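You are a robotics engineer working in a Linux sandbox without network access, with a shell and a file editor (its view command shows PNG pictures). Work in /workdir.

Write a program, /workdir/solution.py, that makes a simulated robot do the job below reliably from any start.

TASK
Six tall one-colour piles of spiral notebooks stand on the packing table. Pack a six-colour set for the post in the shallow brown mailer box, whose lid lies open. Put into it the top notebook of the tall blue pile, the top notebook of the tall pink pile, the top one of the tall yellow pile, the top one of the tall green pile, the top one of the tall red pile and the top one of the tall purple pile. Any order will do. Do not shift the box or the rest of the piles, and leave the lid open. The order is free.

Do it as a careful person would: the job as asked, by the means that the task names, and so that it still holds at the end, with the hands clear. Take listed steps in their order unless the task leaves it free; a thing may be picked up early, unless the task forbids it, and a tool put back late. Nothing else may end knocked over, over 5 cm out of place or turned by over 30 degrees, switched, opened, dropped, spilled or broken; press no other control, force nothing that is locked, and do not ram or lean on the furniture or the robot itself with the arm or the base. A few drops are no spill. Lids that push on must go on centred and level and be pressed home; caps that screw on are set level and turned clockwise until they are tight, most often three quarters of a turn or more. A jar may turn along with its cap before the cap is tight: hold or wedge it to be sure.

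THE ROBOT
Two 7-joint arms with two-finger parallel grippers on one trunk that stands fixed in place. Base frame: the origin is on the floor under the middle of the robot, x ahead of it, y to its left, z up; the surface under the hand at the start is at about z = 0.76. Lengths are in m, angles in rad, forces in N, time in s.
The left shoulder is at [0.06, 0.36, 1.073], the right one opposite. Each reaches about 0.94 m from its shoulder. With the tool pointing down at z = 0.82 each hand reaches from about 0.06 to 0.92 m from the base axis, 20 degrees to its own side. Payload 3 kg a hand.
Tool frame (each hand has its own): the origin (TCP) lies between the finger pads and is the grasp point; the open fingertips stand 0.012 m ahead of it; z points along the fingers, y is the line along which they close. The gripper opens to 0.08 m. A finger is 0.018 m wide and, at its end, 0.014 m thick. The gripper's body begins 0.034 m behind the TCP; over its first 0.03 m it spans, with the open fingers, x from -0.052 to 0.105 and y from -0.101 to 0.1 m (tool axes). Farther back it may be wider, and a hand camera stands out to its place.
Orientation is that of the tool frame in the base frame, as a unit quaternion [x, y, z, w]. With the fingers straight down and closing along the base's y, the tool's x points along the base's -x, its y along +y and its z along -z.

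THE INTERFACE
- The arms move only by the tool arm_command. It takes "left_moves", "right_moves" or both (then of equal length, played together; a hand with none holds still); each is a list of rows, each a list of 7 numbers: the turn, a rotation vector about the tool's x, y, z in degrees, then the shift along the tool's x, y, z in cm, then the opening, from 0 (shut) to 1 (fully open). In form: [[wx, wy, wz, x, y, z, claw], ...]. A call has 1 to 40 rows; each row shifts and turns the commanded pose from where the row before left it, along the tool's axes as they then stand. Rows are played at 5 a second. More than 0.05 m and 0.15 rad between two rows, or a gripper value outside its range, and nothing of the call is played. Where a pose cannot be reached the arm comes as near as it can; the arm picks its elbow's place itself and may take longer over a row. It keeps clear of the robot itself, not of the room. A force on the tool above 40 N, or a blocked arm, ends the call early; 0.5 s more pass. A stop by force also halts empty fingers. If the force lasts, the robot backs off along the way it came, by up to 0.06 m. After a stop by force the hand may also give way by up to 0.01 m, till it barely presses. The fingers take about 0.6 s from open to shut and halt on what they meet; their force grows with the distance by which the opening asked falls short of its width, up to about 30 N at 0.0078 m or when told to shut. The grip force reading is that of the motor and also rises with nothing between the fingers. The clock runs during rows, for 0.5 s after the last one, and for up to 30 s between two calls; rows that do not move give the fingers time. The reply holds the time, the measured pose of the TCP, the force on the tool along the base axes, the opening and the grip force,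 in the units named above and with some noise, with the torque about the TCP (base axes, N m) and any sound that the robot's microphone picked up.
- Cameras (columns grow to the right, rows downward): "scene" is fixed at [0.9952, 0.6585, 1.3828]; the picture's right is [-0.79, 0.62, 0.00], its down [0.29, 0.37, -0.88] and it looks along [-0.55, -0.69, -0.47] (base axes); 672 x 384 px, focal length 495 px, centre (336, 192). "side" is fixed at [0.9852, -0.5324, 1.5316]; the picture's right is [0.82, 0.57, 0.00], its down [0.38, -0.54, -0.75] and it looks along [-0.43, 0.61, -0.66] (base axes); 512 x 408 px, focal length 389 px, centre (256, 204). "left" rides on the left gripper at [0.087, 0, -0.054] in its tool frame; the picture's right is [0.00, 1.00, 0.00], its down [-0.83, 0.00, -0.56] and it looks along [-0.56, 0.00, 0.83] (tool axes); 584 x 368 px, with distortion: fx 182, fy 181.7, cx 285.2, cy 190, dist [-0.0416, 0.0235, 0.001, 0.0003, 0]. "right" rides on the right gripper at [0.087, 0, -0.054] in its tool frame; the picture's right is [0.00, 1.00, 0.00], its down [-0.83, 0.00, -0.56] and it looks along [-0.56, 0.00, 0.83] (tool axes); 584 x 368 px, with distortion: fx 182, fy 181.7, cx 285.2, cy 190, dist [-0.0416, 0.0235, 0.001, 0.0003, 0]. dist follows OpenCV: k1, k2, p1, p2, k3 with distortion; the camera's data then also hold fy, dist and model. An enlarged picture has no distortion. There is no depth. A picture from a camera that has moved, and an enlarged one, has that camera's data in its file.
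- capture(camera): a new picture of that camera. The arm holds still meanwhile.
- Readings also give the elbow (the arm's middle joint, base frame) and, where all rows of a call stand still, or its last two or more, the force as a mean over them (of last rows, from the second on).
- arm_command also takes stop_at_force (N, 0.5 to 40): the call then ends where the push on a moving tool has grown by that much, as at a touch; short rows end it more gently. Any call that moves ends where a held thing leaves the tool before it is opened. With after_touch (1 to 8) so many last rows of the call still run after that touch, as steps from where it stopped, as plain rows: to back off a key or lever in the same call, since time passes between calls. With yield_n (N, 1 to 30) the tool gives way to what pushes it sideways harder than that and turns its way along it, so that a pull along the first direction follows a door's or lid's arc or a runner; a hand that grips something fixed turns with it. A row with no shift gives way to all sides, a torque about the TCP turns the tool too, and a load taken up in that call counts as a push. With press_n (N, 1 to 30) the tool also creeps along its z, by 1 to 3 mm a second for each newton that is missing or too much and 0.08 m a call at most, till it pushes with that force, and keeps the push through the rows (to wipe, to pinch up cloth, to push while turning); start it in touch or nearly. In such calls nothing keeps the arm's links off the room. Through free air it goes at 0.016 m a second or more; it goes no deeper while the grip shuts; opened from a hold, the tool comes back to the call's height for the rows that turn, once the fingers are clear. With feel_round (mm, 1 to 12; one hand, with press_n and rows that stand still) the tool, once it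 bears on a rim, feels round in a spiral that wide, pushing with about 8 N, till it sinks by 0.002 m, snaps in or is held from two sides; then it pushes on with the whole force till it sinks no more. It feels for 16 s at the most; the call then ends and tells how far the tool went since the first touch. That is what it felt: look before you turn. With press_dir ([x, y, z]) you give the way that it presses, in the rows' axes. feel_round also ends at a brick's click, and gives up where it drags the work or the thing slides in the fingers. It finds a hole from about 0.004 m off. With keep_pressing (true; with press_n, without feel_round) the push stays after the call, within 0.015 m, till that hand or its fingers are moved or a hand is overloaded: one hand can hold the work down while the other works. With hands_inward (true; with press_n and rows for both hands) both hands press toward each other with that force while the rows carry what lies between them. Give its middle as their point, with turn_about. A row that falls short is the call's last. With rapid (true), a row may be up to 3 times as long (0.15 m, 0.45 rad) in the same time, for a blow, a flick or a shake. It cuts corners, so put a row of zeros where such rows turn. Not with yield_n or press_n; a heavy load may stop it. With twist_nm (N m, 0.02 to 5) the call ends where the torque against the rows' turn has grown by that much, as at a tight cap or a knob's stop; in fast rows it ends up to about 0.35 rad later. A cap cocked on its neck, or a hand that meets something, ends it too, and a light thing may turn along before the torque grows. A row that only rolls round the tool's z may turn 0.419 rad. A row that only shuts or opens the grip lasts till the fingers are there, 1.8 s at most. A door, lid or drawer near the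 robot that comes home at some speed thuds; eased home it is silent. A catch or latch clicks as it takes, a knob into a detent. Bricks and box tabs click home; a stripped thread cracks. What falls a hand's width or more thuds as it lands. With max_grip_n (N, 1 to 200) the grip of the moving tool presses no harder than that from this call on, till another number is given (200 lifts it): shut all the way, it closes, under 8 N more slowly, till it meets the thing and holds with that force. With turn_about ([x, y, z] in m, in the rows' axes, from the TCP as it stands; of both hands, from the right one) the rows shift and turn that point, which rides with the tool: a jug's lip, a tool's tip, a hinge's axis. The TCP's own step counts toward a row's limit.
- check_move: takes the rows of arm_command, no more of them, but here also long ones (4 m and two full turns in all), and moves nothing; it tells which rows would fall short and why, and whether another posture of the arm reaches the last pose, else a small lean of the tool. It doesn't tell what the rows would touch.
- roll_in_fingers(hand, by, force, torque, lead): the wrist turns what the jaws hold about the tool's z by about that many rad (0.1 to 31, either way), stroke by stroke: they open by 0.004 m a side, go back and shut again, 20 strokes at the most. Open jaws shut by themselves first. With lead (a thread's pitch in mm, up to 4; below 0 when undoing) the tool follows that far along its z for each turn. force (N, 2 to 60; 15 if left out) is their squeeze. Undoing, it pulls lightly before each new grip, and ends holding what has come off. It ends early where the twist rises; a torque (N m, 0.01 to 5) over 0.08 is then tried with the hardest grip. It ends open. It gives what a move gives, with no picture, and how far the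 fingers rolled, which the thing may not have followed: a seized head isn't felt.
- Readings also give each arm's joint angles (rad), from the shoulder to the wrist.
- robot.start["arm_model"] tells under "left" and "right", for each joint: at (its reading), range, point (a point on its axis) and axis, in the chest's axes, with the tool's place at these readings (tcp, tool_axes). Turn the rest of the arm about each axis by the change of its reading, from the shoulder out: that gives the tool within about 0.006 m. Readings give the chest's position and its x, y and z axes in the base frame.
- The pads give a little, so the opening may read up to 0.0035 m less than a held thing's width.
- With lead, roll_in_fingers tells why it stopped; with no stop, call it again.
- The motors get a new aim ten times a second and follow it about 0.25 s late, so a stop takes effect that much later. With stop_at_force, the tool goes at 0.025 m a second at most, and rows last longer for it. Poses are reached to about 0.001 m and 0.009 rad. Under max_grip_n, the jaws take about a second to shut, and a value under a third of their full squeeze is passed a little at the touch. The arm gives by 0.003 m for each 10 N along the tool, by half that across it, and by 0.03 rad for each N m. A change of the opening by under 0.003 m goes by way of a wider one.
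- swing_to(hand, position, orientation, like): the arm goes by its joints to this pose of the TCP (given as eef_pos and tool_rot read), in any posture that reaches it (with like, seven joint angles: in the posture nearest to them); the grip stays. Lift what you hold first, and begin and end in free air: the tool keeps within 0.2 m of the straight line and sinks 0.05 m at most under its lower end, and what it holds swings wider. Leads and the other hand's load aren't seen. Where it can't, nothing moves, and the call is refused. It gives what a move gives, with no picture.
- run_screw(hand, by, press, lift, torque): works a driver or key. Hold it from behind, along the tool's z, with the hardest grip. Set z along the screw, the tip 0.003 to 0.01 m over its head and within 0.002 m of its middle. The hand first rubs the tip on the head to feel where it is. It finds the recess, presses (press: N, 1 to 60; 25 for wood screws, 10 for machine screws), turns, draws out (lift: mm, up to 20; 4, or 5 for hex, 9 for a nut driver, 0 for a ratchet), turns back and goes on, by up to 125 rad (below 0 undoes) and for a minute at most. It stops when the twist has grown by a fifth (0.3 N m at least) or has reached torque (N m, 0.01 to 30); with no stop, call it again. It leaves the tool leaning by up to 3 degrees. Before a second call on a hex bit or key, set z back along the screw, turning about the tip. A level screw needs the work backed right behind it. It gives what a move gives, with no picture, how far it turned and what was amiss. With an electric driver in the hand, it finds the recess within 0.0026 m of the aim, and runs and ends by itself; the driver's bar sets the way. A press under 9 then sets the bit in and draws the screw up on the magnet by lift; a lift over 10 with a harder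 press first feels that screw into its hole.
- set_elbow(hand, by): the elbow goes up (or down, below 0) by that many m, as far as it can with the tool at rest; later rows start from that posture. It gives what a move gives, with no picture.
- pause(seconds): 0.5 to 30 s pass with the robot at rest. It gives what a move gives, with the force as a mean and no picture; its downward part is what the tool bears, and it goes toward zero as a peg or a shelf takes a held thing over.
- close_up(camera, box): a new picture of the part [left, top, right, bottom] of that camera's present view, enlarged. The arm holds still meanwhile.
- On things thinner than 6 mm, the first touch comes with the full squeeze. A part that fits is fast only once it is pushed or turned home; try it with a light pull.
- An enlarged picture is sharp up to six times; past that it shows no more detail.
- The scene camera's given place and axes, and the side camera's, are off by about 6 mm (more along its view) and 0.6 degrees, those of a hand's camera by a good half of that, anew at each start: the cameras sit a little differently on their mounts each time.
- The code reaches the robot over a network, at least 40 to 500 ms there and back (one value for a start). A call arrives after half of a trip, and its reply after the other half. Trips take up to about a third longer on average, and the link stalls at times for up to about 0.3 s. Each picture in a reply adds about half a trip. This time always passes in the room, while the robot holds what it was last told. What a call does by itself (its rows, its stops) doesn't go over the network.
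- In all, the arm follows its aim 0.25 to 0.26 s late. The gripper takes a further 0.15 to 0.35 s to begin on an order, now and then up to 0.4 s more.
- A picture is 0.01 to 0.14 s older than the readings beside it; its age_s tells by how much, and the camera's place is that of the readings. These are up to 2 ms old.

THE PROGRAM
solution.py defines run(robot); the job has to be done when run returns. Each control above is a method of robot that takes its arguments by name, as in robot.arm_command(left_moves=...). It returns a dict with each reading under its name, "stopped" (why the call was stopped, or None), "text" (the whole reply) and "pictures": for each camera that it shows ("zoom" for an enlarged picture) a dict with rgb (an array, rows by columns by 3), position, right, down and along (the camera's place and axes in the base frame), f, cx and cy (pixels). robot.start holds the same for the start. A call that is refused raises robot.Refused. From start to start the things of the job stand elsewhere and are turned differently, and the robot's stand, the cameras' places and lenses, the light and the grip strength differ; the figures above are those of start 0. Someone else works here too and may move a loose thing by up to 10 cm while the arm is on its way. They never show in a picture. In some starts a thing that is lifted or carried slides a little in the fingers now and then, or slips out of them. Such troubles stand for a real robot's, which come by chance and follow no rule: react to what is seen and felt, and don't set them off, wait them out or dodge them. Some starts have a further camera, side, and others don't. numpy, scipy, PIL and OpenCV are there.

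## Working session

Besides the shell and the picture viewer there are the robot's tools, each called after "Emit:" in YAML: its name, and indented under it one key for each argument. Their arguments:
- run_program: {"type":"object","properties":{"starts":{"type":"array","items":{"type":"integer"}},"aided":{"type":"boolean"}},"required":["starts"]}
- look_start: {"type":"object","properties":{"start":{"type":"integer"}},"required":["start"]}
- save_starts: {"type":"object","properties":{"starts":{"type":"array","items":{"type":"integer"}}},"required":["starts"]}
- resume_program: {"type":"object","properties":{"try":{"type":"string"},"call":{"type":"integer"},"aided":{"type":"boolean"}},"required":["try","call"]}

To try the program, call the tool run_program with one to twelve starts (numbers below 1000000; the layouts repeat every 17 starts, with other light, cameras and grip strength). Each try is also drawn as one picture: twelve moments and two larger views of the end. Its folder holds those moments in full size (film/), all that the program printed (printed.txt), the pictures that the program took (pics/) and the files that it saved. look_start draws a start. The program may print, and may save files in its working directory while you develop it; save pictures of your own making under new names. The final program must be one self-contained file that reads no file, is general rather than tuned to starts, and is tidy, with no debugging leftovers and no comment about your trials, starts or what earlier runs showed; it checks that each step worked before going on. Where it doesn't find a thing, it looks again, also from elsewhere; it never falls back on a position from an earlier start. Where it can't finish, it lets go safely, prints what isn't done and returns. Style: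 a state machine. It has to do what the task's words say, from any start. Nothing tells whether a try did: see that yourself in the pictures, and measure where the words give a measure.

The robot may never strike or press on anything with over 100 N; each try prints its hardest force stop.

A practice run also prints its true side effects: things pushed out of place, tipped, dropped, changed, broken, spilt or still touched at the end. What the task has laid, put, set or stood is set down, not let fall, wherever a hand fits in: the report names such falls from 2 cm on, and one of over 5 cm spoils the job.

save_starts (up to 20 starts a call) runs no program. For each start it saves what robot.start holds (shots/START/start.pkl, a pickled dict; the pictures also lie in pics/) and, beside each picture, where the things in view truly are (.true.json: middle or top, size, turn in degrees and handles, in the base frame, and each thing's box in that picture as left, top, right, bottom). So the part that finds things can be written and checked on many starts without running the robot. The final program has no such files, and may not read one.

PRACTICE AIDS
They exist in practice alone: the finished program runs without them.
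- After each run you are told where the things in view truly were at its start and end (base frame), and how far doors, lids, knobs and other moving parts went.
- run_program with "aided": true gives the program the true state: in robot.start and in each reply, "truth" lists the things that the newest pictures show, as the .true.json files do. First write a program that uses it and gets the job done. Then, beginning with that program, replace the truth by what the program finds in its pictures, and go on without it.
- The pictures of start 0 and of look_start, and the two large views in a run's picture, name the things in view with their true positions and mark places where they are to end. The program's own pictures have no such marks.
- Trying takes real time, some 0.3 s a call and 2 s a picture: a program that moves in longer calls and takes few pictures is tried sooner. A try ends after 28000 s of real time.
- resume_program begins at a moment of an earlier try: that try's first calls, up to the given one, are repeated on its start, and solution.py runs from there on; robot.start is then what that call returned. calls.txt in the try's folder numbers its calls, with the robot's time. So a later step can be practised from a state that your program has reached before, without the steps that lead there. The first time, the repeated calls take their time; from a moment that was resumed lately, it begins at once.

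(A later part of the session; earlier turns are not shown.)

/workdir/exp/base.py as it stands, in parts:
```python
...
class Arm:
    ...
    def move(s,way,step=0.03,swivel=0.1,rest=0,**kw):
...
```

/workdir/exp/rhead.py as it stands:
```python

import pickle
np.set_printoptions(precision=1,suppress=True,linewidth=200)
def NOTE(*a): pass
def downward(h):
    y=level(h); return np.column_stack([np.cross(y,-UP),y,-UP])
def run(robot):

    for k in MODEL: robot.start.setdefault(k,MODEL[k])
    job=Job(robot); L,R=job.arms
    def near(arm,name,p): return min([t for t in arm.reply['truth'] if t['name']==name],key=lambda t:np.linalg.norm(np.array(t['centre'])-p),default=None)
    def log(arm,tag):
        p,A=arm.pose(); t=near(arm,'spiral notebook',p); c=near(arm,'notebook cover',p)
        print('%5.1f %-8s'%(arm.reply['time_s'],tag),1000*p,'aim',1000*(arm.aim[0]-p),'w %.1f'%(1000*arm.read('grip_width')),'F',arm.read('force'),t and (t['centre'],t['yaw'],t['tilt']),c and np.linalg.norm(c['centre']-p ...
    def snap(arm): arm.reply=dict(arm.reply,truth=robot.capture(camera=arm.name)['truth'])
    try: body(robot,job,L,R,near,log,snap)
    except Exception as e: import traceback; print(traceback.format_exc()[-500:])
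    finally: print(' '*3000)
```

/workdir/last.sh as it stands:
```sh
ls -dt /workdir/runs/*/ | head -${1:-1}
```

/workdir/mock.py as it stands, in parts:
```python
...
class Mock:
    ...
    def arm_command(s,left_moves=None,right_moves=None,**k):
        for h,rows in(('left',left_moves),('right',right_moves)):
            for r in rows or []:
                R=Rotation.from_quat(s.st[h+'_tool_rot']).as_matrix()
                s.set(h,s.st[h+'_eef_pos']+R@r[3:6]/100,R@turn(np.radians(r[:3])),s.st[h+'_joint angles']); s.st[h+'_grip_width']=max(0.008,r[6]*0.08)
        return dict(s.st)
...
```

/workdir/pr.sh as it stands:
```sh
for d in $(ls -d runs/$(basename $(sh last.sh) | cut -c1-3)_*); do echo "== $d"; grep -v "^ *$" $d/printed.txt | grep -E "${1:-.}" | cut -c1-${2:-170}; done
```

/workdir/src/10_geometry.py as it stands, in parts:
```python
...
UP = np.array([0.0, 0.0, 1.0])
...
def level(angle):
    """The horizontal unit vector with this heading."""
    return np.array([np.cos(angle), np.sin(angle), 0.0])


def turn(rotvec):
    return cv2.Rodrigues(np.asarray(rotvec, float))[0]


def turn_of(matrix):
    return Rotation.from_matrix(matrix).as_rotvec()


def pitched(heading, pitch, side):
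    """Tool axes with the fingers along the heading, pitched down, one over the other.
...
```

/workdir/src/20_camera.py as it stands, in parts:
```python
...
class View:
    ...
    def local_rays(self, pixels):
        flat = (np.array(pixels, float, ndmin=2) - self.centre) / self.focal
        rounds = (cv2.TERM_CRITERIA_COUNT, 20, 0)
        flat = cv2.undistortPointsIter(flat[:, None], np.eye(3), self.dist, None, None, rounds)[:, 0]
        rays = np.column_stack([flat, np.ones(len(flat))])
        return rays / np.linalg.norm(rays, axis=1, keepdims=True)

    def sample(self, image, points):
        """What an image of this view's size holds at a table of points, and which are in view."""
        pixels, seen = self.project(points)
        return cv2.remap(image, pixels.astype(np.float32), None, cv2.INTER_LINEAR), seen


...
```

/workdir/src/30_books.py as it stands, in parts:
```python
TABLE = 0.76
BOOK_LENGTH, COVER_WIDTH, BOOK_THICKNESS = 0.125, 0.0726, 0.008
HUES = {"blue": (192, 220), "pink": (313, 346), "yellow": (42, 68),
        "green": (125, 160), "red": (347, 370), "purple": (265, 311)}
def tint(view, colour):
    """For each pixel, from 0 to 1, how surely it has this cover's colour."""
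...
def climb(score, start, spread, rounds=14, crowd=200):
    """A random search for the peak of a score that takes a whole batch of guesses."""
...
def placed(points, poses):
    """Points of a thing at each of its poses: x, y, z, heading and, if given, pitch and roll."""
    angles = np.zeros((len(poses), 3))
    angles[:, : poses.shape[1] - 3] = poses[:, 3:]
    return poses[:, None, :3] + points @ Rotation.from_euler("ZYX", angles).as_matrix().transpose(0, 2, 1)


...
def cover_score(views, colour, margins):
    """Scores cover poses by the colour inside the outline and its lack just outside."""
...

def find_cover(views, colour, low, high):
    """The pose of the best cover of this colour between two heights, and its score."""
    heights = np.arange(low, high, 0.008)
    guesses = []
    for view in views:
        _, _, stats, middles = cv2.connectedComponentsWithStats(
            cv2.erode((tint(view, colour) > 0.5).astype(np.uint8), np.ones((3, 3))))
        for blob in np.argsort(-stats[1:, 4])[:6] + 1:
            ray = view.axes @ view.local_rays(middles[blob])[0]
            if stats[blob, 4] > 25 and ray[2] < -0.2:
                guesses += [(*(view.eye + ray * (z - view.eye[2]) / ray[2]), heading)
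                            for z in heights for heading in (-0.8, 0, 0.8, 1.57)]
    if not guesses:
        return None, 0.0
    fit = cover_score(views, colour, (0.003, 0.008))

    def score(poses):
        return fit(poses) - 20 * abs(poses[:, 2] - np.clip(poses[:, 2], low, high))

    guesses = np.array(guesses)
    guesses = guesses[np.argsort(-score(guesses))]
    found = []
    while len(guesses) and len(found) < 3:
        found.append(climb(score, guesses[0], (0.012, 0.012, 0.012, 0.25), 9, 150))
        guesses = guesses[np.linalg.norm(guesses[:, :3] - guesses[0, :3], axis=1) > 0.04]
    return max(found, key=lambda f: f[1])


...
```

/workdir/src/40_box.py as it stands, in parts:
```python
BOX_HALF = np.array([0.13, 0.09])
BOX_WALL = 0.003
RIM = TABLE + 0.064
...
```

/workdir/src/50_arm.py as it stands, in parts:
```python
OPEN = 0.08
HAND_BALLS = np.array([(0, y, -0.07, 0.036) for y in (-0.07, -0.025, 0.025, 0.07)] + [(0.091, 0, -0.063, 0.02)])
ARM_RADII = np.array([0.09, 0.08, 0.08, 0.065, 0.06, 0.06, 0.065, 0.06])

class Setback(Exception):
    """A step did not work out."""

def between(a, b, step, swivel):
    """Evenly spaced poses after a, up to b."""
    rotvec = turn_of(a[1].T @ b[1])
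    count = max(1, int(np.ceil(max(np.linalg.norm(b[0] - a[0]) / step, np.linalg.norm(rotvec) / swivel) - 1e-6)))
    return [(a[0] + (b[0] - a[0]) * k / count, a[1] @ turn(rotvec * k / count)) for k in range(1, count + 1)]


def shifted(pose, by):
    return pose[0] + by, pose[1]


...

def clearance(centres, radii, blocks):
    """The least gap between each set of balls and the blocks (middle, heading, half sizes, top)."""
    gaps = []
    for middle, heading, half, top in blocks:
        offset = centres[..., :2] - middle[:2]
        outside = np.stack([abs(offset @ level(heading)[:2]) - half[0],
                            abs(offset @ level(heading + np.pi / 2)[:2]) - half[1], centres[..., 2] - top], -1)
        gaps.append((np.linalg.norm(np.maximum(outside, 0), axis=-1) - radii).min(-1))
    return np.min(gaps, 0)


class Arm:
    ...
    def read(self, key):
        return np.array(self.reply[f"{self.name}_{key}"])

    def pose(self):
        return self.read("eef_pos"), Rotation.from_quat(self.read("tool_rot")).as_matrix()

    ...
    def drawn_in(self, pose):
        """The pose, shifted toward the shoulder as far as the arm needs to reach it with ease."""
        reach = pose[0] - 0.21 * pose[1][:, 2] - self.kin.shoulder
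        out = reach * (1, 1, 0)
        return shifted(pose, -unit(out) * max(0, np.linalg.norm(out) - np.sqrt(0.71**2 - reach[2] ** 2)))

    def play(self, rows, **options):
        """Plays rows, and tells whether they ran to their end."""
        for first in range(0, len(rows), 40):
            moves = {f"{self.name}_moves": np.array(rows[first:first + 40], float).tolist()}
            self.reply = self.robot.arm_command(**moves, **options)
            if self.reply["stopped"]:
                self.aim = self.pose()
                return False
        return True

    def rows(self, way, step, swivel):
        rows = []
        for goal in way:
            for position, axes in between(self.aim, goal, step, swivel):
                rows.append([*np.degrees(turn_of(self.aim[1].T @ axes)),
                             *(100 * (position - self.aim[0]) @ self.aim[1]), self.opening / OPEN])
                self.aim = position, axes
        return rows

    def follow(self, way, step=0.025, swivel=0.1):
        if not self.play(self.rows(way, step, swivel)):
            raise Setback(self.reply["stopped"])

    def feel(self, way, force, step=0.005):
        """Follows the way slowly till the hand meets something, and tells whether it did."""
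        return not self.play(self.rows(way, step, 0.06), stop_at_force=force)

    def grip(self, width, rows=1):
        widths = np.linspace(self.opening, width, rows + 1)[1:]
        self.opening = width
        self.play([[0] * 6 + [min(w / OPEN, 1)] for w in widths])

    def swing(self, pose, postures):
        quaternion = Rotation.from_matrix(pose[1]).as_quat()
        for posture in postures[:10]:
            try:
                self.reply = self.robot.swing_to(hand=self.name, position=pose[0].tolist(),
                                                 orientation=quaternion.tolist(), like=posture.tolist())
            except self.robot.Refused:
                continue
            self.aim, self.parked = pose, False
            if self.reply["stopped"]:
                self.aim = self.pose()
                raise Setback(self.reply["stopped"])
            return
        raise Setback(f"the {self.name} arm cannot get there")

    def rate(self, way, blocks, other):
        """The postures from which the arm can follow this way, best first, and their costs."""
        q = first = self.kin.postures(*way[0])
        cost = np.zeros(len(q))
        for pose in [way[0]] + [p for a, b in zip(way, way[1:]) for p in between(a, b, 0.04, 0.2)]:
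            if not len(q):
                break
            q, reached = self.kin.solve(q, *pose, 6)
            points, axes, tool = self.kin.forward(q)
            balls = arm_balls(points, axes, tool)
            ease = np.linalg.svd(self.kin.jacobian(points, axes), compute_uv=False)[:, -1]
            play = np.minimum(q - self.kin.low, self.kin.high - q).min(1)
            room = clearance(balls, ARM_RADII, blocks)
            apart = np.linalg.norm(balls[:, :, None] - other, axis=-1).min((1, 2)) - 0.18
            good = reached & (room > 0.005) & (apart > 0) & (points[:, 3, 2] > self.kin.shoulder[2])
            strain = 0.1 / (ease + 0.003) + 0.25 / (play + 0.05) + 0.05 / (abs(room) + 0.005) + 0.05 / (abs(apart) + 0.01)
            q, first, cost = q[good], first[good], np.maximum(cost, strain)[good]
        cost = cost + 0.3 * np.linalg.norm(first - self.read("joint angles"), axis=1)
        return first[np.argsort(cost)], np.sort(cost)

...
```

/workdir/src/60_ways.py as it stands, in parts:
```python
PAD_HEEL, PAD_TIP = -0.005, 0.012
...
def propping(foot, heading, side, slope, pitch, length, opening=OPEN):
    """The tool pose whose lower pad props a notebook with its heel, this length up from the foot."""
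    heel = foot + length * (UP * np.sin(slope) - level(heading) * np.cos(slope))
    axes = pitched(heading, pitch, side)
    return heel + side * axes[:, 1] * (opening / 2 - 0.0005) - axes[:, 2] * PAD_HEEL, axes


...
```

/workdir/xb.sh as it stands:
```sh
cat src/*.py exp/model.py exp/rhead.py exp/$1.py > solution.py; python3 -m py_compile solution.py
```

```bash
cd /workdir && sh pr.sh . 170; tail -1 $(sh last.sh)/calls.txt
```

```text
== runs/020_start14
123.6 touch    [ 548.2 -237.8  784.9] aim [0. 0. 0.] w 80.1 F [ 0.7 -0.1  0.8] ([0.545, -0.251, 0.765], 76.0, 179) ([0.537, -0.284, 0.766], -0.0) stopped in row 10 (right
130.7 under    [ 541.8 -265.9  783.8] aim [-0.9 -1.  -5.4] w 77.1 F [ 0.3  0.1 12.7] ([0.538, -0.281, 0.766], 76.0, 180) ([0.53, -0.315, 0.766], 1.3) 
coil [ 535.  -291.3  766. ]
132.2 up 30    [ 540.8 -268.   791.7] aim [-0.1 -0.4  0.8] w 63.3 F [ 1.5 -1.6 -0.2] ([0.539, -0.275, 0.765], 76.0, 179) ([0.531, -0.309, 0.766], -0.0) 
133.7 up 42    [ 538.3 -275.3  803.3] aim [ 0.5 -0.6 -0.1] w 63.3 F [ 0.3  0.  -0.3] ([0.539, -0.275, 0.765], 76.0, 179) ([0.531, -0.309, 0.766], -0.0) 
135.2 up 54    [ 536.3 -284.7  810.9] aim [ 0.1 -0.7  1.1] w 63.3 F [-0.5  0.1 -0.1] ([0.539, -0.275, 0.765], 76.0, 179) ([0.531, -0.309, 0.766], -0.0) 
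136.4 up 64    [ 533.6 -293.7  817.7] aim [ 0.5 -0.8 -0.1] w 63.3 F [-0.4 -0.3 -0.2] ([0.539, -0.275, 0.765], 76.0, 179) ([0.531, -0.309, 0.766], -0.0) 
138.9 half     [ 533.9 -293.9  817.8] aim [ 0.2 -0.6 -0.2] w 16.5 F [0.8 1.1 0.2] ([0.539, -0.275, 0.765], 76.0, 179) ([0.531, -0.309, 0.766], -0.0) 
140.0 shut     [ 533.9 -293.9  817.8] aim [ 0.2 -0.6 -0.2] w 0.0 F [-0.2 -0.1 -0.4] ([0.539, -0.275, 0.765], 76.0, 179) ([0.531, -0.309, 0.766], -0.0) 
141.7 lift     [ 533.  -294.   867.3] aim [ 1.1 -0.5  0.3] w 0.0 F [-0.9 -0.2 -0.2] ([0.539, -0.275, 0.765], 76.0, 179) ([0.531, -0.309, 0.766], -0.0) 
144.9 lift     [ 534.4 -292.9  999. ] aim [-0.3 -1.6 -1.4] w 0.0 F [-0.1  0.5 -0.4] ([0.715, -0.325, 0.906], 90.0, 1) False 
70 145.1 s capture
```

```bash
cd /workdir && cat > exp/r5.py <<'E'
def body(robot,job,L,R,near,log,snap):
  arm=R
  for n,(off,press) in enumerate(((0.047,0.0065),(0.043,0.0065),(0.051,0.0065),(0.047,0.009),(0.041,0.009),(0.047,0.008))):
    snap(arm); t=near(arm,'spiral notebook',arm.aim[0]); yaw=np.radians(t['yaw']); u=level(yaw); print('--',off,press)
    coil=np.array([*t['centre'][:2],TABLE])-0.035*u
    def at(across,z): return coil+u*across+UP*(z+PAD_TIP),downward(yaw)
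    def lg(tag):
        p=arm.pose()[0]; t=near(arm,'spiral notebook',p); c=near(arm,'notebook cover',p); w=arm.read('grip_width'); k=np.array(c['pivot'])
        print(' %-7s hand %5.1f tip %5.1f w %4.1f coil %5.1f z %4.1f A %5.1f tilt %d cover %s yaw %s'%(tag,1000*(p-coil)@u,1000*(p[2]-TABLE-PAD_TIP),1000*w,1000*(k-coil)@u,1000*(k[2]-TABLE),1000*((p-k)@u-w/2),180-t['tilt'],c['now'],t['yaw']),arm.read('force'),(arm.reply['stopped'] or '')[30:60])
    arm.follow([at(off,0.04),at(off,0.017)],0.01); snap(arm)
    arm.feel([at(off,0.006)],3,0.001)
    p=shifted(arm.aim,-press*UP)
    arm.follow([p,shifted(p,-0.009*u)],0.0015); lg('rolled')
    rows=np.array(arm.rows([shifted(p,-0.027*u)],0.003,1)+arm.rows([shifted(p,-0.03*u)],0.0015,1)); rows[:,6]=np.interp(np.arange(len(rows)),(-1,4),(1,0.058/OPEN)); arm.opening=0.058; arm.play(rows); lg('under')
    w=float(arm.read('grip_width')); c=arm.pose()[0]*[1,1,0]+u*(w/2-0.058)+(TABLE+0.006)*UP
    arm.grip(0.066); lg('loose')
    side=int(np.sign(downward(yaw)[:,0]@level(yaw+np.pi*1.5)))
    for a in (32,) if n<5 else (32,43,54,64):
        arm.follow([propping(c,yaw+np.pi,side,np.radians(a),np.pi/2,0.063,0.066)],0.004); lg('up %d'%a)
    if n<5: arm.grip(OPEN); arm.follow([shifted(arm.aim,0.025*u-0.006*UP),shifted(arm.aim,0.03*u+0.04*UP)],0.006)
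  arm.grip(0.016,6); lg('half'); arm.grip(0); lg('shut')
  arm.follow([shifted(arm.aim,0.05*UP)],0.01); lg('lift'); arm.follow([shifted(arm.aim,0.08*UP)],0.01); lg('lift');  snap(arm)
E
sh xb.sh r5
```

```text
(no output)
```

Emit:
resume_program:
  try: "013_start14"
  call: 55
  aided: true

```text
start 14: the program ran to its end; ended at 232 s after 66 calls; force stops 1, the hardest at 40 N; side effects: purple notebook is still touched; picture: runs/021_start14/film.png
truly, at the start (base frame, m): spiral notebook middle [0.75, 0.252, 0.94], turned 90.0 degrees; mailer box middle [0.33, -0.308, 0.792], turned -91.0 degrees; spiral notebook middle [0.719, 0.122, 0.924], turned 90.0 degrees; spiral notebook middle [0.714, 0.012, 0.916], turned 90.0 degrees; spiral notebook middle [0.715, -0.325, 0.906], turned 90.0 degrees; spiral notebook middle [0.72, -0.222, 0.906], turned 90.0 degrees; spiral notebook middle [0.715, -0.108, 0.896], turned 90.0 degrees; far ear of the mailer box flap middle [0.447, 0.105, 0.877], turned to 0.0 degrees (shut 95.0, open 0.0); notebook cover middle [0.719, 0.127, 0.928], turned to -0.0 degrees (shut 0.0, open 185.0); notebook cover middle [0.714, 0.017, 0.919], turned to -0.0 degrees (shut 0.0, open 185.0); mailer box flap middle [0.338, 0.102, 0.876], turned to 0.0 degrees (shut 100.0, open 0.0); notebook cover middle [0.744, 0.124, 0.917], turned to -0.0 degrees (shut 0.0, open 185.0); spiral notebook middle [0.743, 0.119, 0.913], turned 86.0 degrees; notebook cover middle [0.735, 0.017, 0.909], turned to -0.0 degrees (shut 0.0, open 185.0); notebook cover middle [0.743, 0.131, 0.909], turned to -0.0 degrees (shut 0.0, open 185.0); notebook cover middle [0.732, 0.023, 0.9], turned to -0.0 degrees (shut 0.0, open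 185.0)
truly, at the end (base frame, m): spiral notebook middle [0.515, -0.379, 0.93], turned 76.0 degrees; mailer box middle [0.316, -0.312, 0.792], turned -94.0 degrees; spiral notebook middle [0.719, 0.122, 0.924], turned 90.0 degrees; spiral notebook middle [0.714, 0.012, 0.916], turned 90.0 degrees; spiral notebook middle [0.715, -0.325, 0.906], turned 90.0 degrees; spiral notebook middle [0.72, -0.222, 0.906], turned 90.0 degrees; spiral notebook middle [0.715, -0.108, 0.896], turned 90.0 degrees; notebook cover middle [0.515, -0.378, 0.856], turned to 172.6 degrees (shut 0.0, open 185.0); notebook cover middle [0.715, -0.32, 0.91], turned to -0.0 degrees (shut 0.0, open 185.0); notebook cover middle [0.741, -0.327, 0.9], turned to -0.0 degrees (shut 0.0, open 185.0); spiral notebook middle [0.742, -0.331, 0.895], turned 100.0 degrees; notebook cover middle [0.741, -0.317, 0.891], turned to -0.0 degrees (shut 0.0, open 185.0); spiral notebook middle [0.74, -0.313, 0.887], turned -78.0 degrees; stiff spiral notebook middle [0.743, -0.328, 0.878], turned 100.0 degrees; stiff spiral notebook middle [0.741, -0.31, 0.87], turned -79.0 degrees; stiff spiral notebook middle [0.745, -0.325, 0.861], turned 100.0 degrees
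truly, parts that move: far ear of the mailer box flap turns from 95 (shut) to 0 (open) degrees: 0 at the start, 0 to 0 on the way, 0 at the end; notebook cover turns from 0 (shut) to 185 (open) degrees: -0 at the start, -0 to -0 on the way, -0 at the end; notebook cover turns from 0 (shut) to 185 (open) degrees: -0 at the start, -0 to -0 on the way, -0 at the end; mailer box flap turns from 100 (shut) to 0 (open) degrees: 0 at the start, 0 to 0 on the way, 0 at the end; notebook cover turns from 0 (shut) to 185 (open) degrees: -0 at the start, -0 to -0 on the way, -0 at the end; notebook cover turns from 0 (shut) to 185 (open) degrees: -0 at the start, -0 to -0 on the way, -0 at the end; notebook cover turns from 0 (shut) to 185 (open) degrees: -0 at the start, -0 to -0 on the way, -0 at the end; notebook cover turns from 0 (shut) to 185 (open) degrees: -0 at the start, -0 to -0 on the way, -0 at the end
```

```bash
cd /workdir && sh pr.sh . 170; tail -1 $(sh last.sh)/calls.txt
```

```text
== runs/021_start14
-- 0.047 0.0065
 rolled  hand  39.8 tip  12.2 w 79.5 coil  -3.1 z  6.0 A   3.1 tilt 30 cover 31.3 yaw 76.0 [-1.1  4.3 13.4] 
 under   hand  17.8 tip   8.6 w 58.6 coil  -6.0 z  6.0 A  -5.5 tilt 31 cover 32.2 yaw 77.0 [0.3 1.4 5.6] 
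 loose   hand  18.4 tip  12.2 w 65.4 coil -12.1 z  6.0 A  -2.3 tilt 40 cover 41.2 yaw 77.0 [0.8 1.9 7.5] 
 up 32   hand   9.4 tip  22.6 w 65.6 coil -14.0 z  6.0 A  -9.4 tilt 34 cover 35.7 yaw 76.0 [-0.2  0.6  0.9] 
-- 0.043 0.0065
 rolled  hand  34.7 tip  11.5 w 79.5 coil  -4.0 z  6.0 A  -1.0 tilt 39 cover 40.6 yaw 76.0 [-0.8  0.7 13.7] 
 under   hand  13.1 tip   8.2 w 59.2 coil -11.3 z  6.0 A  -5.2 tilt 30 cover 31.6 yaw 76.0 [1.1 1.4 6.6] 
 loose   hand  12.8 tip   8.2 w 65.9 coil -12.3 z  6.0 A  -7.8 tilt 24 cover 25.1 yaw 76.0 [-0.1 -0.1 -0.2] 
 up 32   hand   4.7 tip  21.3 w 65.9 coil -18.8 z  6.0 A  -9.4 tilt 33 cover 34.5 yaw 77.0 [-0.3 -0.7 -0.1] 
-- 0.051 0.0065
 rolled  hand  42.2 tip  12.0 w 80.0 coil  -6.7 z  6.0 A   9.0 tilt 0 cover 1.3 yaw 76.0 [ 0.4  0.8 10.9] 
 under   hand  31.6 tip  10.9 w 58.5 coil -15.2 z  6.0 A  17.6 tilt 1 cover -0.0 yaw 76.0 [ 0.  -0.2  0.3]  the force on the tool passed 
 loose   hand  31.7 tip  11.1 w 66.5 coil -19.3 z  6.0 A  17.8 tilt 1 cover -0.0 yaw 76.0 [-0.1  0.2  1.1] 
 up 32   hand  24.2 tip  23.4 w 66.5 coil -19.3 z  6.0 A  10.3 tilt 1 cover -0.0 yaw 76.0 [-0.2 -0.3  0.5] 
-- 0.047 0.009
 rolled  hand  39.0 tip  11.8 w 79.9 coil  -5.5 z  6.0 A   4.5 tilt 19 cover 20.1 yaw 76.0 [-1.5  0.9 18.6] 
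 under   hand  20.8 tip  12.0 w 56.9 coil -13.8 z  6.0 A   6.1 tilt 1 cover 1.8 yaw 76.0 [ 2.1  6.9 19.2] 
 loose   hand  20.5 tip  12.0 w 65.8 coil -18.1 z  6.0 A   5.7 tilt 1 cover -0.0 yaw 76.0 [-0.3  0.9 -0.4] 
 up 32   hand  13.1 tip  22.5 w 65.8 coil -21.5 z  6.0 A   1.7 tilt 1 cover -0.0 yaw 76.0 [-0.6 -0.6 -1.1] 
-- 0.041 0.009
 rolled  hand  32.4 tip   9.6 w 80.3 coil  -3.1 z  6.0 A  -4.7 tilt 37 cover 38.7 yaw 76.0 [-0.7 -2.1 11.4] 
 under   hand  11.8 tip   6.2 w 60.6 coil -12.3 z  6.0 A  -6.2 tilt 25 cover 26.9 yaw 76.0 [-0.4  1.3  3.1] 
 loose   hand  10.9 tip   4.4 w 65.4 coil -15.4 z  6.0 A  -6.4 tilt 21 cover 22.6 yaw 76.0 [-0.1  0.5 -1.3] 
 up 32   hand   5.2 tip  23.0 w 65.3 coil -18.4 z  6.0 A  -9.1 tilt 35 cover 36.1 yaw 76.0 [0.5 0.6 0.1] 
-- 0.047 0.008
 rolled  hand  39.4 tip  11.9 w 79.2 coil  -3.3 z  6.0 A   3.1 tilt 30 cover 31.3 yaw 76.0 [-3.9  3.7 19. ] 
 under   hand  17.9 tip   7.5 w 60.1 coil  -6.2 z  6.0 A  -5.9 tilt 32 cover 33.4 yaw 76.0 [1.2 1.2 7.1] 
 loose   hand  17.7 tip   7.4 w 65.6 coil  -6.2 z  6.0 A  -8.9 tilt 25 cover 26.3 yaw 76.0 [-0.6  0.  -0.3] 
 up 32   hand  11.6 tip  22.4 w 65.6 coil  -9.4 z  6.0 A -11.8 tilt 35 cover 36.6 yaw 77.0 [ 0.5 -0.1  0.2] 
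 up 43   hand   3.7 tip  32.2 w 65.6 coil -11.6 z  6.0 A -17.5 tilt 45 cover 46.4 yaw 76.0 [-0.1 -0.1  0.2] 
 up 54   hand  -4.8 tip  40.1 w 65.6 coil -12.5 z  6.0 A -25.0 tilt 54 cover 55.8 yaw 76.0 [ 1.3 -0.8  0.4] 
 up 64   hand -13.3 tip  46.1 w 65.6 coil -13.5 z  6.0 A -32.6 tilt 63 cover 64.2 yaw 76.0 [-0.6 -0.3  0.2] 
 half    hand -13.6 tip  46.2 w 15.8 coil -15.7 z  6.0 A  -5.8 tilt 90 cover 91.4 yaw -104.0 [-0.2  0.4 -0.3] 
 shut    hand -13.6 tip  46.2 w  7.5 coil -13.5 z  6.0 A  -3.8 tilt 89 cover 90.8 yaw 76.0 [-0.3 -0.6 -0.2] 
 lift    hand -13.7 tip  94.9 w  7.5 coil -13.5 z 55.0 A  -3.9 tilt 90 cover 132.9 yaw 69.0 [-0.3  0.3 -0.9] 
 lift    hand -13.9 tip 175.8 w  7.5 coil -13.7 z 136.0 A  -3.9 tilt 90 cover 172.6 yaw 77.0 [-0.6  0.4 -0.2] 
121 231.7 s capture
```

```bash
cd /workdir && cat > exp/r6.py <<'E'
def body(robot,job,L,R,near,log,snap):
  arm=R
  trials=((0.009,14,0.007),(0.005,14,0.007),(0.001,14,0.007),(-0.003,14,0.007),(0.012,14,0.007),(0.007,14,0.005),(0.004,14,0.007))
  for n,(off,lean,press) in enumerate(trials):
    snap(arm); t=near(arm,'spiral notebook',arm.aim[0]); yaw=np.radians(t['yaw']); u=level(yaw); print('--',off,lean,press)
    coil=np.array([*t['centre'][:2],TABLE+0.006])-0.035*u
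    side=int(np.sign(downward(yaw)[:,0]@level(yaw+np.pi*1.5))); A=pitched(yaw+np.pi,np.radians(90+lean),side); v=-side*A[:,1]
    on=(coil-A[:,2]*(0.006+PAD_TIP)+v*(0.04+off),A)
    def lg(tag):
        p,M=arm.pose(); t=near(arm,'spiral notebook',p); c=near(arm,'notebook cover',p); w=arm.read('grip_width'); k=np.array(c['pivot'])
        print(' %-7s w %4.1f coil %5.1f z %4.1f A %5.1f depth %5.1f tilt %d yaw %s'%(tag,1000*w,1000*(k-coil)@u,1000*(k[2]-TABLE),1000*((p-k)@M[:,1]*-side-w/2),1000*((k-p)@M[:,2]-PAD_TIP),180-t['tilt'],t['yaw']),arm.read('force'),(arm.reply['stopped'] or '')[30:60])
    arm.follow([shifted(on,0.03*UP),shifted(on,0.005*UP)],0.01); snap(arm)
    arm.feel([shifted(on,-0.006*UP)],3,0.001)
    p=shifted(arm.aim,-press*UP)
    arm.follow([p,shifted(p,-0.012*u)],0.0015); lg('rolled')
    rows=np.array(arm.rows([shifted(p,-0.018*u-0.011*v)],0.003,1)+arm.rows([shifted(p,-0.021*u-0.011*v)],0.0015,1)); rows[:,6]=np.interp(np.arange(len(rows)),(-1,4),(1,0.058/OPEN)); arm.opening=0.058; arm.play(rows); lg('under')
    w=float(arm.read('grip_width')); c=(arm.pose()[0]+v*(w/2-0.058)+A[:,2]*0.016)*[1,1,0]+(TABLE+0.006)*UP
    last=n==len(trials)-1
    arm.opening=0.066
    for a in (42,) if not last else (42,53,64):
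        arm.play(arm.rows([propping(c,yaw+np.pi,side,np.radians(a),np.pi/2,0.063,0.066)],0.004,0.04)); lg('up %d'%a)
    if not last: arm.grip(OPEN); arm.follow([shifted(arm.aim,0.025*u-0.012*UP),shifted(arm.aim,0.04*u-0.012*UP),shifted(arm.aim,0.04*u+0.04*UP)],0.006)
  arm.grip(0.016,6); arm.grip(0); lg('shut')
  arm.follow([shifted(arm.aim,0.2*UP)],0.01); lg('lift');  snap(arm)
E
sh xb.sh r6
```

```text
(no output)
```

Emit:
resume_program:
  try: "013_start14"
  call: 55
  aided: true

```text
start 14: the program ran to its end; ended at 248 s after 67 calls; force stops 1, the hardest at 40 N; side effects: purple notebook is still touched; picture: runs/022_start14/film.png
truly, at the start (base frame, m): spiral notebook middle [0.75, 0.252, 0.94], turned 90.0 degrees; mailer box middle [0.33, -0.308, 0.792], turned -91.0 degrees; spiral notebook middle [0.719, 0.122, 0.924], turned 90.0 degrees; spiral notebook middle [0.714, 0.012, 0.916], turned 90.0 degrees; spiral notebook middle [0.715, -0.325, 0.906], turned 90.0 degrees; spiral notebook middle [0.72, -0.222, 0.906], turned 90.0 degrees; spiral notebook middle [0.715, -0.108, 0.896], turned 90.0 degrees; far ear of the mailer box flap middle [0.447, 0.105, 0.877], turned to 0.0 degrees (shut 95.0, open 0.0); notebook cover middle [0.719, 0.127, 0.928], turned to -0.0 degrees (shut 0.0, open 185.0); notebook cover middle [0.714, 0.017, 0.919], turned to -0.0 degrees (shut 0.0, open 185.0); mailer box flap middle [0.338, 0.102, 0.876], turned to 0.0 degrees (shut 100.0, open 0.0); notebook cover middle [0.744, 0.124, 0.917], turned to -0.0 degrees (shut 0.0, open 185.0); spiral notebook middle [0.743, 0.119, 0.913], turned 86.0 degrees; notebook cover middle [0.735, 0.017, 0.909], turned to -0.0 degrees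 (shut 0.0, open 185.0); notebook cover middle [0.743, 0.131, 0.909], turned to -0.0 degrees (shut 0.0, open 185.0); notebook cover middle [0.732, 0.023, 0.9], turned to -0.0 degrees (shut 0.0, open 185.0)
truly, at the end (base frame, m): spiral notebook middle [0.52, -0.379, 1.001], turned -102.0 degrees; mailer box middle [0.316, -0.312, 0.792], turned -94.0 degrees; spiral notebook middle [0.719, 0.122, 0.924], turned 90.0 degrees; spiral notebook middle [0.714, 0.012, 0.916], turned 90.0 degrees; spiral notebook middle [0.715, -0.325, 0.906], turned 90.0 degrees; spiral notebook middle [0.72, -0.222, 0.906], turned 90.0 degrees; spiral notebook middle [0.715, -0.108, 0.896], turned 90.0 degrees; notebook cover middle [0.52, -0.379, 0.927], turned to 174.3 degrees (shut 0.0, open 185.0); notebook cover middle [0.715, -0.32, 0.91], turned to -0.0 degrees (shut 0.0, open 185.0); notebook cover middle [0.741, -0.327, 0.9], turned to -0.0 degrees (shut 0.0, open 185.0); spiral notebook middle [0.742, -0.331, 0.895], turned 100.0 degrees; notebook cover middle [0.741, -0.317, 0.891], turned to -0.0 degrees (shut 0.0, open 185.0); spiral notebook middle [0.74, -0.313, 0.887], turned -78.0 degrees; stiff spiral notebook middle [0.743, -0.328, 0.878], turned 100.0 degrees; stiff spiral notebook middle [0.741, -0.31, 0.87], turned -79.0 degrees; notebook cover middle [0.72, -0.217, 0.91], turned to -0.0 degrees (shut 0.0, open 185.0)
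truly, parts that move: far ear of the mailer box flap turns from 95 (shut) to 0 (open) degrees: 0 at the start, 0 to 0 on the way, 0 at the end; notebook cover turns from 0 (shut) to 185 (open) degrees: -0 at the start, -0 to -0 on the way, -0 at the end; notebook cover turns from 0 (shut) to 185 (open) degrees: -0 at the start, -0 to -0 on the way, -0 at the end; mailer box flap turns from 100 (shut) to 0 (open) degrees: 0 at the start, 0 to 0 on the way, 0 at the end; notebook cover turns from 0 (shut) to 185 (open) degrees: -0 at the start, -0 to -0 on the way, -0 at the end; notebook cover turns from 0 (shut) to 185 (open) degrees: -0 at the start, -0 to -0 on the way, -0 at the end; notebook cover turns from 0 (shut) to 185 (open) degrees: -0 at the start, -0 to -0 on the way, -0 at the end; notebook cover turns from 0 (shut) to 185 (open) degrees: -0 at the start, -0 to -0 on the way, -0 at the end
```

```bash
cd /workdir && sh pr.sh . 170; tail -1 $(sh last.sh)/calls.txt
```

```text
== runs/022_start14
-- 0.009 14 0.007
 rolled  w 79.7 coil  -4.0 z  6.0 A   1.0 depth   6.7 tilt 47 yaw 76.0 [-1.1  0.5 10.7] 
 under   w 57.7 coil  -8.2 z  6.0 A  -4.8 depth   4.0 tilt 43 yaw 76.0 [-0.3  0.1  0. ] 
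 up 42   w 66.0 coil -13.5 z  6.0 A -18.3 depth  26.0 tilt 45 yaw 76.0 [-1.7 -0.1  0. ] 
-- 0.005 14 0.007
 rolled  w 79.7 coil  -6.2 z  6.0 A  -1.2 depth   6.2 tilt 54 yaw 76.0 [-2.1  0.7 11.8] 
 under   w 60.6 coil -13.5 z  6.0 A  -5.3 depth   3.0 tilt 41 yaw 76.0 [ 1.6 -0.7 -0.1] 
 up 42   w 65.8 coil -22.7 z  6.0 A -12.2 depth  25.8 tilt 42 yaw 76.0 [-0.4  1.   0.3] 
-- 0.001 14 0.007
 rolled  w 79.9 coil  -6.0 z  6.0 A  -6.4 depth   1.6 tilt 29 yaw 76.0 [ 0.1 -0.3  0.5] 
 under   w 58.0 coil -20.8 z  6.0 A  14.2 depth  10.2 tilt 33 yaw 76.0 [-0.6  1.   6.3]  the force on the tool passed 
 up 42   w 65.7 coil -23.7 z  6.0 A  -3.0 depth  22.8 tilt 1 yaw 76.0 [-0.3 -0.7 -0.1] 
-- -0.003 14 0.007
 rolled  w 77.5 coil   2.3 z  6.0 A -12.6 depth   0.8 tilt 1 yaw 76.0 [ 2.9 13.5 14.3] 
 under   w 55.7 coil   2.3 z  6.0 A -20.4 depth   2.7 tilt 1 yaw 76.0 [ 1.8 16.1 16.3] 
 up 42   w 66.4 coil   2.3 z  6.0 A -41.1 depth  25.6 tilt 1 yaw 76.0 [0.3 0.1 0. ] 
-- 0.012 14 0.007
 rolled  w 79.8 coil  -4.0 z  6.0 A   3.4 depth   6.8 tilt 38 yaw 76.0 [-2.6  0.9 15.1] 
 under   w 59.9 coil  -6.2 z  6.0 A  -6.4 depth   2.5 tilt 42 yaw 76.0 [-0.6 -0.4  0.1] 
 up 42   w 65.7 coil -12.3 z  6.0 A -16.8 depth  24.0 tilt 44 yaw 76.0 [ 0.1 -1.1 -1. ] 
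-- 0.007 14 0.005
 rolled  w 79.3 coil  -5.3 z  6.0 A   0.4 depth   6.4 tilt 53 yaw 76.0 [ 0.1 -0.6  6.6] 
 under   w 58.5 coil -10.6 z  6.0 A  -3.9 depth   5.4 tilt 43 yaw 76.0 [0.5 0.1 0. ] 
 up 42   w 66.3 coil -15.7 z  6.0 A -17.5 depth  25.4 tilt 44 yaw 76.0 [0.7 0.  0. ] 
-- 0.004 14 0.007
 rolled  w 79.8 coil  -6.2 z  6.0 A  -1.2 depth   6.2 tilt 54 yaw 76.0 [-0.6  0.1  9.7] 
 under   w 58.5 coil -12.1 z  6.0 A  -5.5 depth   3.6 tilt 43 yaw 76.0 [0.3 1.9 2.8] 
 up 42   w 66.3 coil -18.1 z  6.0 A -17.7 depth  24.9 tilt 44 yaw 76.0 [ 1.3 -0.8  0.3] 
 up 53   w 66.3 coil -19.3 z  6.0 A -25.5 depth  32.7 tilt 54 yaw 76.0 [ 0.7 -0.6  0.4] 
 up 64   w 66.3 coil -20.3 z  6.0 A -35.0 depth  39.1 tilt 64 yaw 76.0 [0.  0.5 0. ] 
 shut    w  7.7 coil -22.2 z  6.0 A  -3.9 depth  39.0 tilt 90 yaw 76.0 [ 0.1 -0.3  1.4] 
 lift    w  7.7 coil -22.2 z 206.0 A  -4.4 depth  39.4 tilt 90 yaw -102.0 [ 0.7 -0.2  0.1] 
122 247.8 s capture
```

```bash
cd /workdir && cp -r src src_v1 && python3 - <<'E'
import re
def sub(path,a,b,cnt=1):
    s=open(path).read(); assert a in s,(path,a); open(path,'w').write(s.replace(a,b,cnt))
p='src/50_arm.py'
sub(p,"""HAND_BALLS = np.array([(0, y, -0.07, 0.036) for y in (-0.07, -0.025, 0.025, 0.07)] + [(0.091, 0, -0.063, 0.02)])
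""","""HAND_BALLS = np.array([(0, y, -0.048, 0.014) for y in np.linspace(-0.088, 0.088, 9)]
                      + [(0, y, -0.08, 0.034) for y in np.linspace(-0.07, 0.07, 4)]
                      + [(-0.035, 0, -0.062, 0.02), (0.091, 0, -0.063, 0.02)])
""")
sub(p,"""        gaps.append((np.linalg.norm(np.maximum(outside, 0), axis=-1) - radii).min(-1))
""","""        distance = np.linalg.norm(np.maximum(outside, 0), axis=-1) + np.minimum(outside.max(-1), 0)
        gaps.append((distance - radii).min(-1))
""")
sub(p,"""def clearance(centres""",'''def hand_balls(way, balls=HAND_BALLS):
    """Centres and radii of the balls that fill the hand at all poses of a way."""
    return np.vstack([position + balls[:, :3] @ axes.T for position, axes in way]), np.tile(balls[:, 3], len(way))


def clearance(centres''')
s=open(p).read()
a=s.index("    def rows(self"); b=s.index("    def swing(self")
s=s[:a]+'''    def move(self, poses, width=None, **options):
        """Takes these poses, a row each, while the jaws go to the width; tells whether nothing stopped it."""
        widths = np.linspace(self.opening, self.opening if width is None else width, len(poses) + 1)[1:]
        rows = [[*np.degrees(turn_of(a[1].T @ b[1])), *(100 * (b[0] - a[0]) @ a[1]), min(w / OPEN, 1)]
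                for a, b, w in zip([self.aim] + poses, poses, widths)]
        self.aim, self.opening = poses[-1], widths[-1]
        for first in range(0, len(rows), 40):
            moves = {f"{self.name}_moves": np.array(rows[first:first + 40], float).tolist()}
            self.reply = self.robot.arm_command(**moves, **options)
            if self.reply["stopped"]:
                self.aim = self.pose()
                return False
        return True

    def follow(self, way, step=0.025, swivel=0.1, **options):
        if not self.move(along([self.aim] + way, step, swivel), **options):
            raise Setback(self.reply["stopped"])

    def feel(self, way, force, step=0.005):
        """Follows the way slowly till the hand meets something, and tells whether it did."""
        return not self.move(along([self.aim] + way, step, 0.03), stop_at_force=force)

    def grip(self, width, rows=1):
        self.move([self.aim] * rows, width)

'''+s[b:]
a=s.index("    def play(self"); b=s.index("    def move(self")
s=s[:a]+s[b:]
a=s.index("def between("); b=s.index("def shifted(")
s=s[:a]+'''def along(way, step, swivel):
    """Closely spaced poses that lead from the way's first pose through all its others."""
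    poses = []
    for (here, axes), (there, goal) in zip(way, way[1:]):
        rotvec = turn_of(axes.T @ goal)
        count = int(max(np.linalg.norm(there - here) / step, np.linalg.norm(rotvec) / swivel) * 0.9999) + 1
        poses += [(here + (there - here) * k, axes @ turn(rotvec * k)) for k in np.arange(1, count + 1) / count]
    return poses


'''+s[b:]
s=s.replace("[way[0]] + [p for a, b in zip(way, way[1:]) for p in between(a, b, 0.04, 0.2)]","way[:1] + along(way, 0.04, 0.2)")
s=s.replace("""            strain = 0.1 / (ease + 0.003) + 0.25 / (play + 0.05) + 0.05 / (abs(room) + 0.005) + 0.05 / (abs(apart) + 0.01)
""","""            strain = (0.1 / (ease + 0.003) + 0.25 / (play + 0.05) + 60 * np.maximum(0.2 - play, 0)
                      + 0.05 / (abs(room) + 0.005) + 0.05 / (abs(apart) + 0.01))
""")
open(p,'w').write(s)

p='src/30_books.py'
sub(p,"BOOK_LENGTH, COVER_WIDTH, BOOK_THICKNESS = 0.125, 0.0726, 0.008\n","BOOK_LENGTH, BOOK_WIDTH, BOOK_THICKNESS = 0.125, 0.082, 0.008\nCOVER_WIDTH, COIL_RADIUS = 0.0726, 0.006\n")
s=open(p).read()
a=s.index("def find_cover(")
s=s[:a]+'''def cover_guesses(views, colour, heights):
    """Level cover poses at these heights on the rays to the largest patches of this colour."""
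    guesses = []
    for view in views:
        _, _, stats, middles = cv2.connectedComponentsWithStats(
            cv2.erode((tint(view, colour) > 0.5).astype(np.uint8), np.ones((3, 3))))
        for blob in np.argsort(-stats[1:, 4])[:6] + 1:
            ray = view.axes @ view.local_rays(middles[blob])[0]
            if stats[blob, 4] > 25 and ray[2] < -0.2:
                guesses += [(*(view.eye + ray * (z - view.eye[2]) / ray[2]), heading)
                            for z in heights for heading in (-0.8, 0, 0.8, 1.57)]
    return np.array(guesses).reshape(-1, 4)


def best_cover(score, guesses, spread, rounds, crowd):
    """The highest peak of the score near the three best guesses that lie apart."""
    found = [(None, 0.0)]
    if len(guesses):
        guesses = guesses[np.argsort(-score(guesses))]
    while len(guesses) and len(found) < 4:
        found.append(climb(score, np.pad(guesses[0], (0, len(spread) - 4)), spread, rounds, crowd))
        guesses = guesses[np.linalg.norm(guesses[:, :3] - guesses[0, :3], axis=1) > 0.04]
    return max(found, key=lambda f: f[1])


def find_pile(views, colour):
    """The pose of the top cover of the tall pile of this colour, and its score."""
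    low, high = TABLE + 0.09, TABLE + 0.27
    fit = cover_score(views, colour, (0.003, 0.008))
    return best_cover(lambda poses: fit(poses) - 20 * abs(poses[:, 2] - np.clip(poses[:, 2], low, high)),
                      cover_guesses(views, colour, np.arange(low, high, 0.008)), (0.012, 0.012, 0.012, 0.25), 9, 150)


def find_stray(views, earlier, colour):
    """The pose of a cover of this colour that the earlier views do not show there, and its score."""
    now, before = (cover_score(some, colour, (0.003, 0.008)) for some in (views, earlier))
    return best_cover(lambda poses: now(poses) - np.maximum(before(poses), 0) - 20 * np.maximum(TABLE - poses[:, 2], 0),
                      cover_guesses(views, colour, TABLE + np.arange(0.008, 0.2, 0.01)),
                      (0.012, 0.012, 0.012, 0.4, 0.3, 0.3), 20, 400)


def fit_cover(views, colour, pose):
    """The exact pose, with pitch and roll, of a cover that lies about there, and its score."""
    start = np.pad(pose, (0, 6 - len(pose)))

    def score(margins):
        fit = cover_score(views, colour, margins)
        return lambda poses: fit(poses) - 3 * ((poses - start)[:, 4:] ** 2).sum(1)

    pose, _ = climb(score((0.002, 0.005, 0.01)), start, (0.01, 0.008, 0.008, 0.1, 0.003, 0.003), 10, 400)
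    return climb(score((0.0005, 0.0015, 0.003)), pose, (0.002, 0.002, 0.002, 0.02, 0.02, 0.03), 20)


def end_for_end(cover):
    """The same cover with the opposite heading."""
    return cover * (1, 1, 1, 1, -1, -1) + (0, 0, 0, np.pi, 0, 0)


def coil_stripes(views, cover):
    """How striped the cover's right edge is, as the turns of a coil make it."""
    strip = np.stack(np.meshgrid(np.arange(-0.05, 0.05, 0.0005), -COVER_WIDTH / 2 + np.arange(-0.008, 0.003, 0.001), 0.0), -1)
    points = placed(strip.reshape(-1, 3), cover[None]).reshape(len(strip), -1, 3)
    return sum(abs(np.diff(view.sample(np.log(view.rgb + np.float32(25)), points)[0], axis=1)).mean() for view in views)
'''
open(p,'w').write(s)
E
cat > src/60_ways.py <<'E'


PAD_HEEL, PAD_TIP = -0.005, 0.012
HOOK_PITCH, PINCH_PITCH, LAY_PITCH, ROLL_PITCH = np.radians([48, 30, 57, 104])
CRADLE, LOOSE_CRADLE = 0.058, 0.066
LAYER = 0.0105


def propping(foot, heading, side, slope, pitch, length, opening=OPEN):
    """The tool pose whose lower pad props a notebook with its heel, this length up from the foot."""
    heel = foot + length * (UP * np.sin(slope) - level(heading) * np.cos(slope))
    axes = pitched(heading, pitch, side)
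    return heel + side * axes[:, 1] * (opening / 2 - 0.0005) - axes[:, 2] * PAD_HEEL, axes


class Hook:
    """Poses to hook a notebook's overhanging end, raise it, pinch it and lift it off.

    Along the fingers the notebook then measures span, of which length lies ahead of the pads' heel.
    """

    span, length, dangle, turns = BOOK_LENGTH, BOOK_LENGTH - 0.0055, 0.0, (0.0,)

    def __init__(self, cover, side):
        self.side = side
        ahead = level(cover[3])
        end = placed(np.array([[-BOOK_LENGTH / 2, 0, -BOOK_THICKNESS]]), cover[None])[0, 0]

        def hooked(degrees, pitch):
            return propping(end + BOOK_LENGTH * ahead, cover[3], side, np.radians(degrees), pitch, BOOK_LENGTH - 0.007)

        under, raised = shifted(hooked(0, HOOK_PITCH), -0.005 * UP), hooked(13, PINCH_PITCH)
        self.looks = [shifted(under, 0.1 * UP + 0.01 * ahead), shifted(under, 0.025 * UP - 0.04 * ahead)]
        self.reach = [shifted(under, 0.008 * UP - 0.03 * ahead), shifted(under, -0.024 * ahead), under]
        self.tilt = [hooked(4, HOOK_PITCH), raised]
        self.lift = [shifted(raised, 0.03 * UP), (raised[0] + 0.14 * UP - 0.1 * ahead, under[1])]
        self.way = [shifted(under, 0.16 * UP - 0.06 * ahead)] + self.looks + self.reach + self.tilt + self.lift


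class Scoop:
    """Poses to take up a notebook that lies flat on the table with its coil on the right.

    One fingertip rolls the coil, so that the opposite edge rises and the other finger gets under it.
    If the cover was underneath, it then dangles from the coil.
    """

    span, length, dangle, turns = BOOK_WIDTH, 0.062, 0.076, (np.pi / 2, -np.pi / 2)

    def __init__(self, cover, side):
        self.side, heading = side, cover[3] - np.pi / 2
        ahead, axes = level(heading), pitched(heading, ROLL_PITCH, side)
        coil = np.array([*cover[:2], TABLE + COIL_RADIUS]) + (BOOK_WIDTH - COVER_WIDTH / 2 - COIL_RADIUS) * ahead
        on = coil - axes @ (0, side * (OPEN / 2 + 0.008), PAD_TIP + COIL_RADIUS), axes
        self.reach = [shifted(on, 0.08 * UP), shifted(on, 0.007 * UP), shifted(on, -0.006 * UP)]
        self.roll = [-0.0055 * UP, 0.012 * ahead - 0.0055 * UP]
        self.narrow = 0.007 * ahead + side * axes[:, 1] * (OPEN - CRADLE) / 2
        self.tilt = [propping(coil + 0.013 * ahead, heading, side, slope, np.pi / 2, 0.063, LOOSE_CRADLE)
                     for slope in np.radians([42, 53, 64])]
        self.lift = [shifted(self.tilt[-1], 0.27 * UP)]
        self.way = [shifted(on, 0.24 * UP)] + self.reach + self.tilt + self.lift


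class Drag:
    """Poses to set the shut fingertips on a spot of a notebook and slide it along."""

    def __init__(self, spot, shift, heading, lean):
        axes = turn((0, -lean, 0)) @ pitched(heading, np.pi / 2, 1)
        on = spot - PAD_TIP * axes[:, 2], axes
        self.shift = shift
        self.reach = [shifted(on, 0.07 * UP), shifted(on, 0.02 * UP), shifted(on, -0.015 * UP)]
        self.way = [shifted(on, 0.24 * UP), on, shifted(on, shift), shifted(on, shift + 0.24 * UP)]


class Lay:
    """Poses to stand a notebook on its foot in the box and let its held edge down.

    The notebooks lie across the box in two stacks. place is the box's end (+1 away from the lid)
    and the long wall that the stack lies against.
    """

    def __init__(self, arm, box, layers, grasp, place, swivel, steepest):
        self.place, self.choice = place, (place, swivel, steepest)
        across = box[2] + place[1] * np.pi / 2
        heading, side, length = across + swivel, grasp.side, grasp.length
        ahead = level(heading)
        middle = np.array([*box[:2], TABLE + BOX_WALL + layers[place[0]] * LAYER]) + 0.058 * place[0] * level(box[2])
        middle += (BOX_HALF[1] - BOX_WALL - 0.003 - BOOK_LENGTH / 2) * level(across)
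        foot = middle + grasp.span / 2 * ahead
        self.cover = np.array([*(middle + BOOK_THICKNESS * UP), across])

        stand = propping(foot - 0.01 * ahead, heading, side, LAY_PITCH, LAY_PITCH, length, 0.009)
        self.down, self.touch = shifted(stand, -0.024 * stand[1][:, 2]), shifted(stand, 0.004 * stand[1][:, 2])
        if grasp.dangle:
            # A dangling cover lands first, and an arc about its edge folds it back under the notebook.
            self.brush = shifted(stand, (grasp.dangle - 0.013) * UP - 0.058 * ahead)
            self.fold = [grasp.dangle * (np.sin(a) * ahead + (np.cos(a) - 1) * UP) for a in np.linspace(0.15, 0.9, 6)]
            self.down = shifted(self.brush, 0.026 * UP)
        self.over = shifted(self.down, (RIM + 0.015 - foot[2]) * UP)

        # The gripper's body has to stay over the rim, and the upper finger off the cover.
        for pitch in np.arange(steepest, 0, -0.01):
            heel = RIM + 0.004 - 0.029 * np.sin(pitch) + 0.055 * np.cos(pitch)
            slope = np.arcsin(min(max(heel - foot[2], 0.031) / length, 0.8))
            if pitch - slope < np.radians(69):
                break
        self.lower = [propping(foot, heading, side, a, b, length)
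                      for a, b in np.linspace((np.radians(36), LAY_PITCH), (slope, pitch), 6)]
        gap = grasp.span + 0.005 + (PAD_TIP - PAD_HEEL) * np.cos(pitch) - length * np.cos(slope)
        self.out = shifted(self.lower[-1], -gap * ahead)
        self.away = [shifted(self.out, 0.06 * UP), shifted(self.over, 0.05 * UP)]
        self.hover = arm.drawn_in((np.array([*box[:2], RIM + 0.28]) + 0.04 * stand[1][:, 0] - 0.02 * ahead, stand[1]))
        self.way = [self.hover, self.over, self.down, self.touch] + self.lower[::5] + [self.out] + self.away
E
```

```text
(no output)
```

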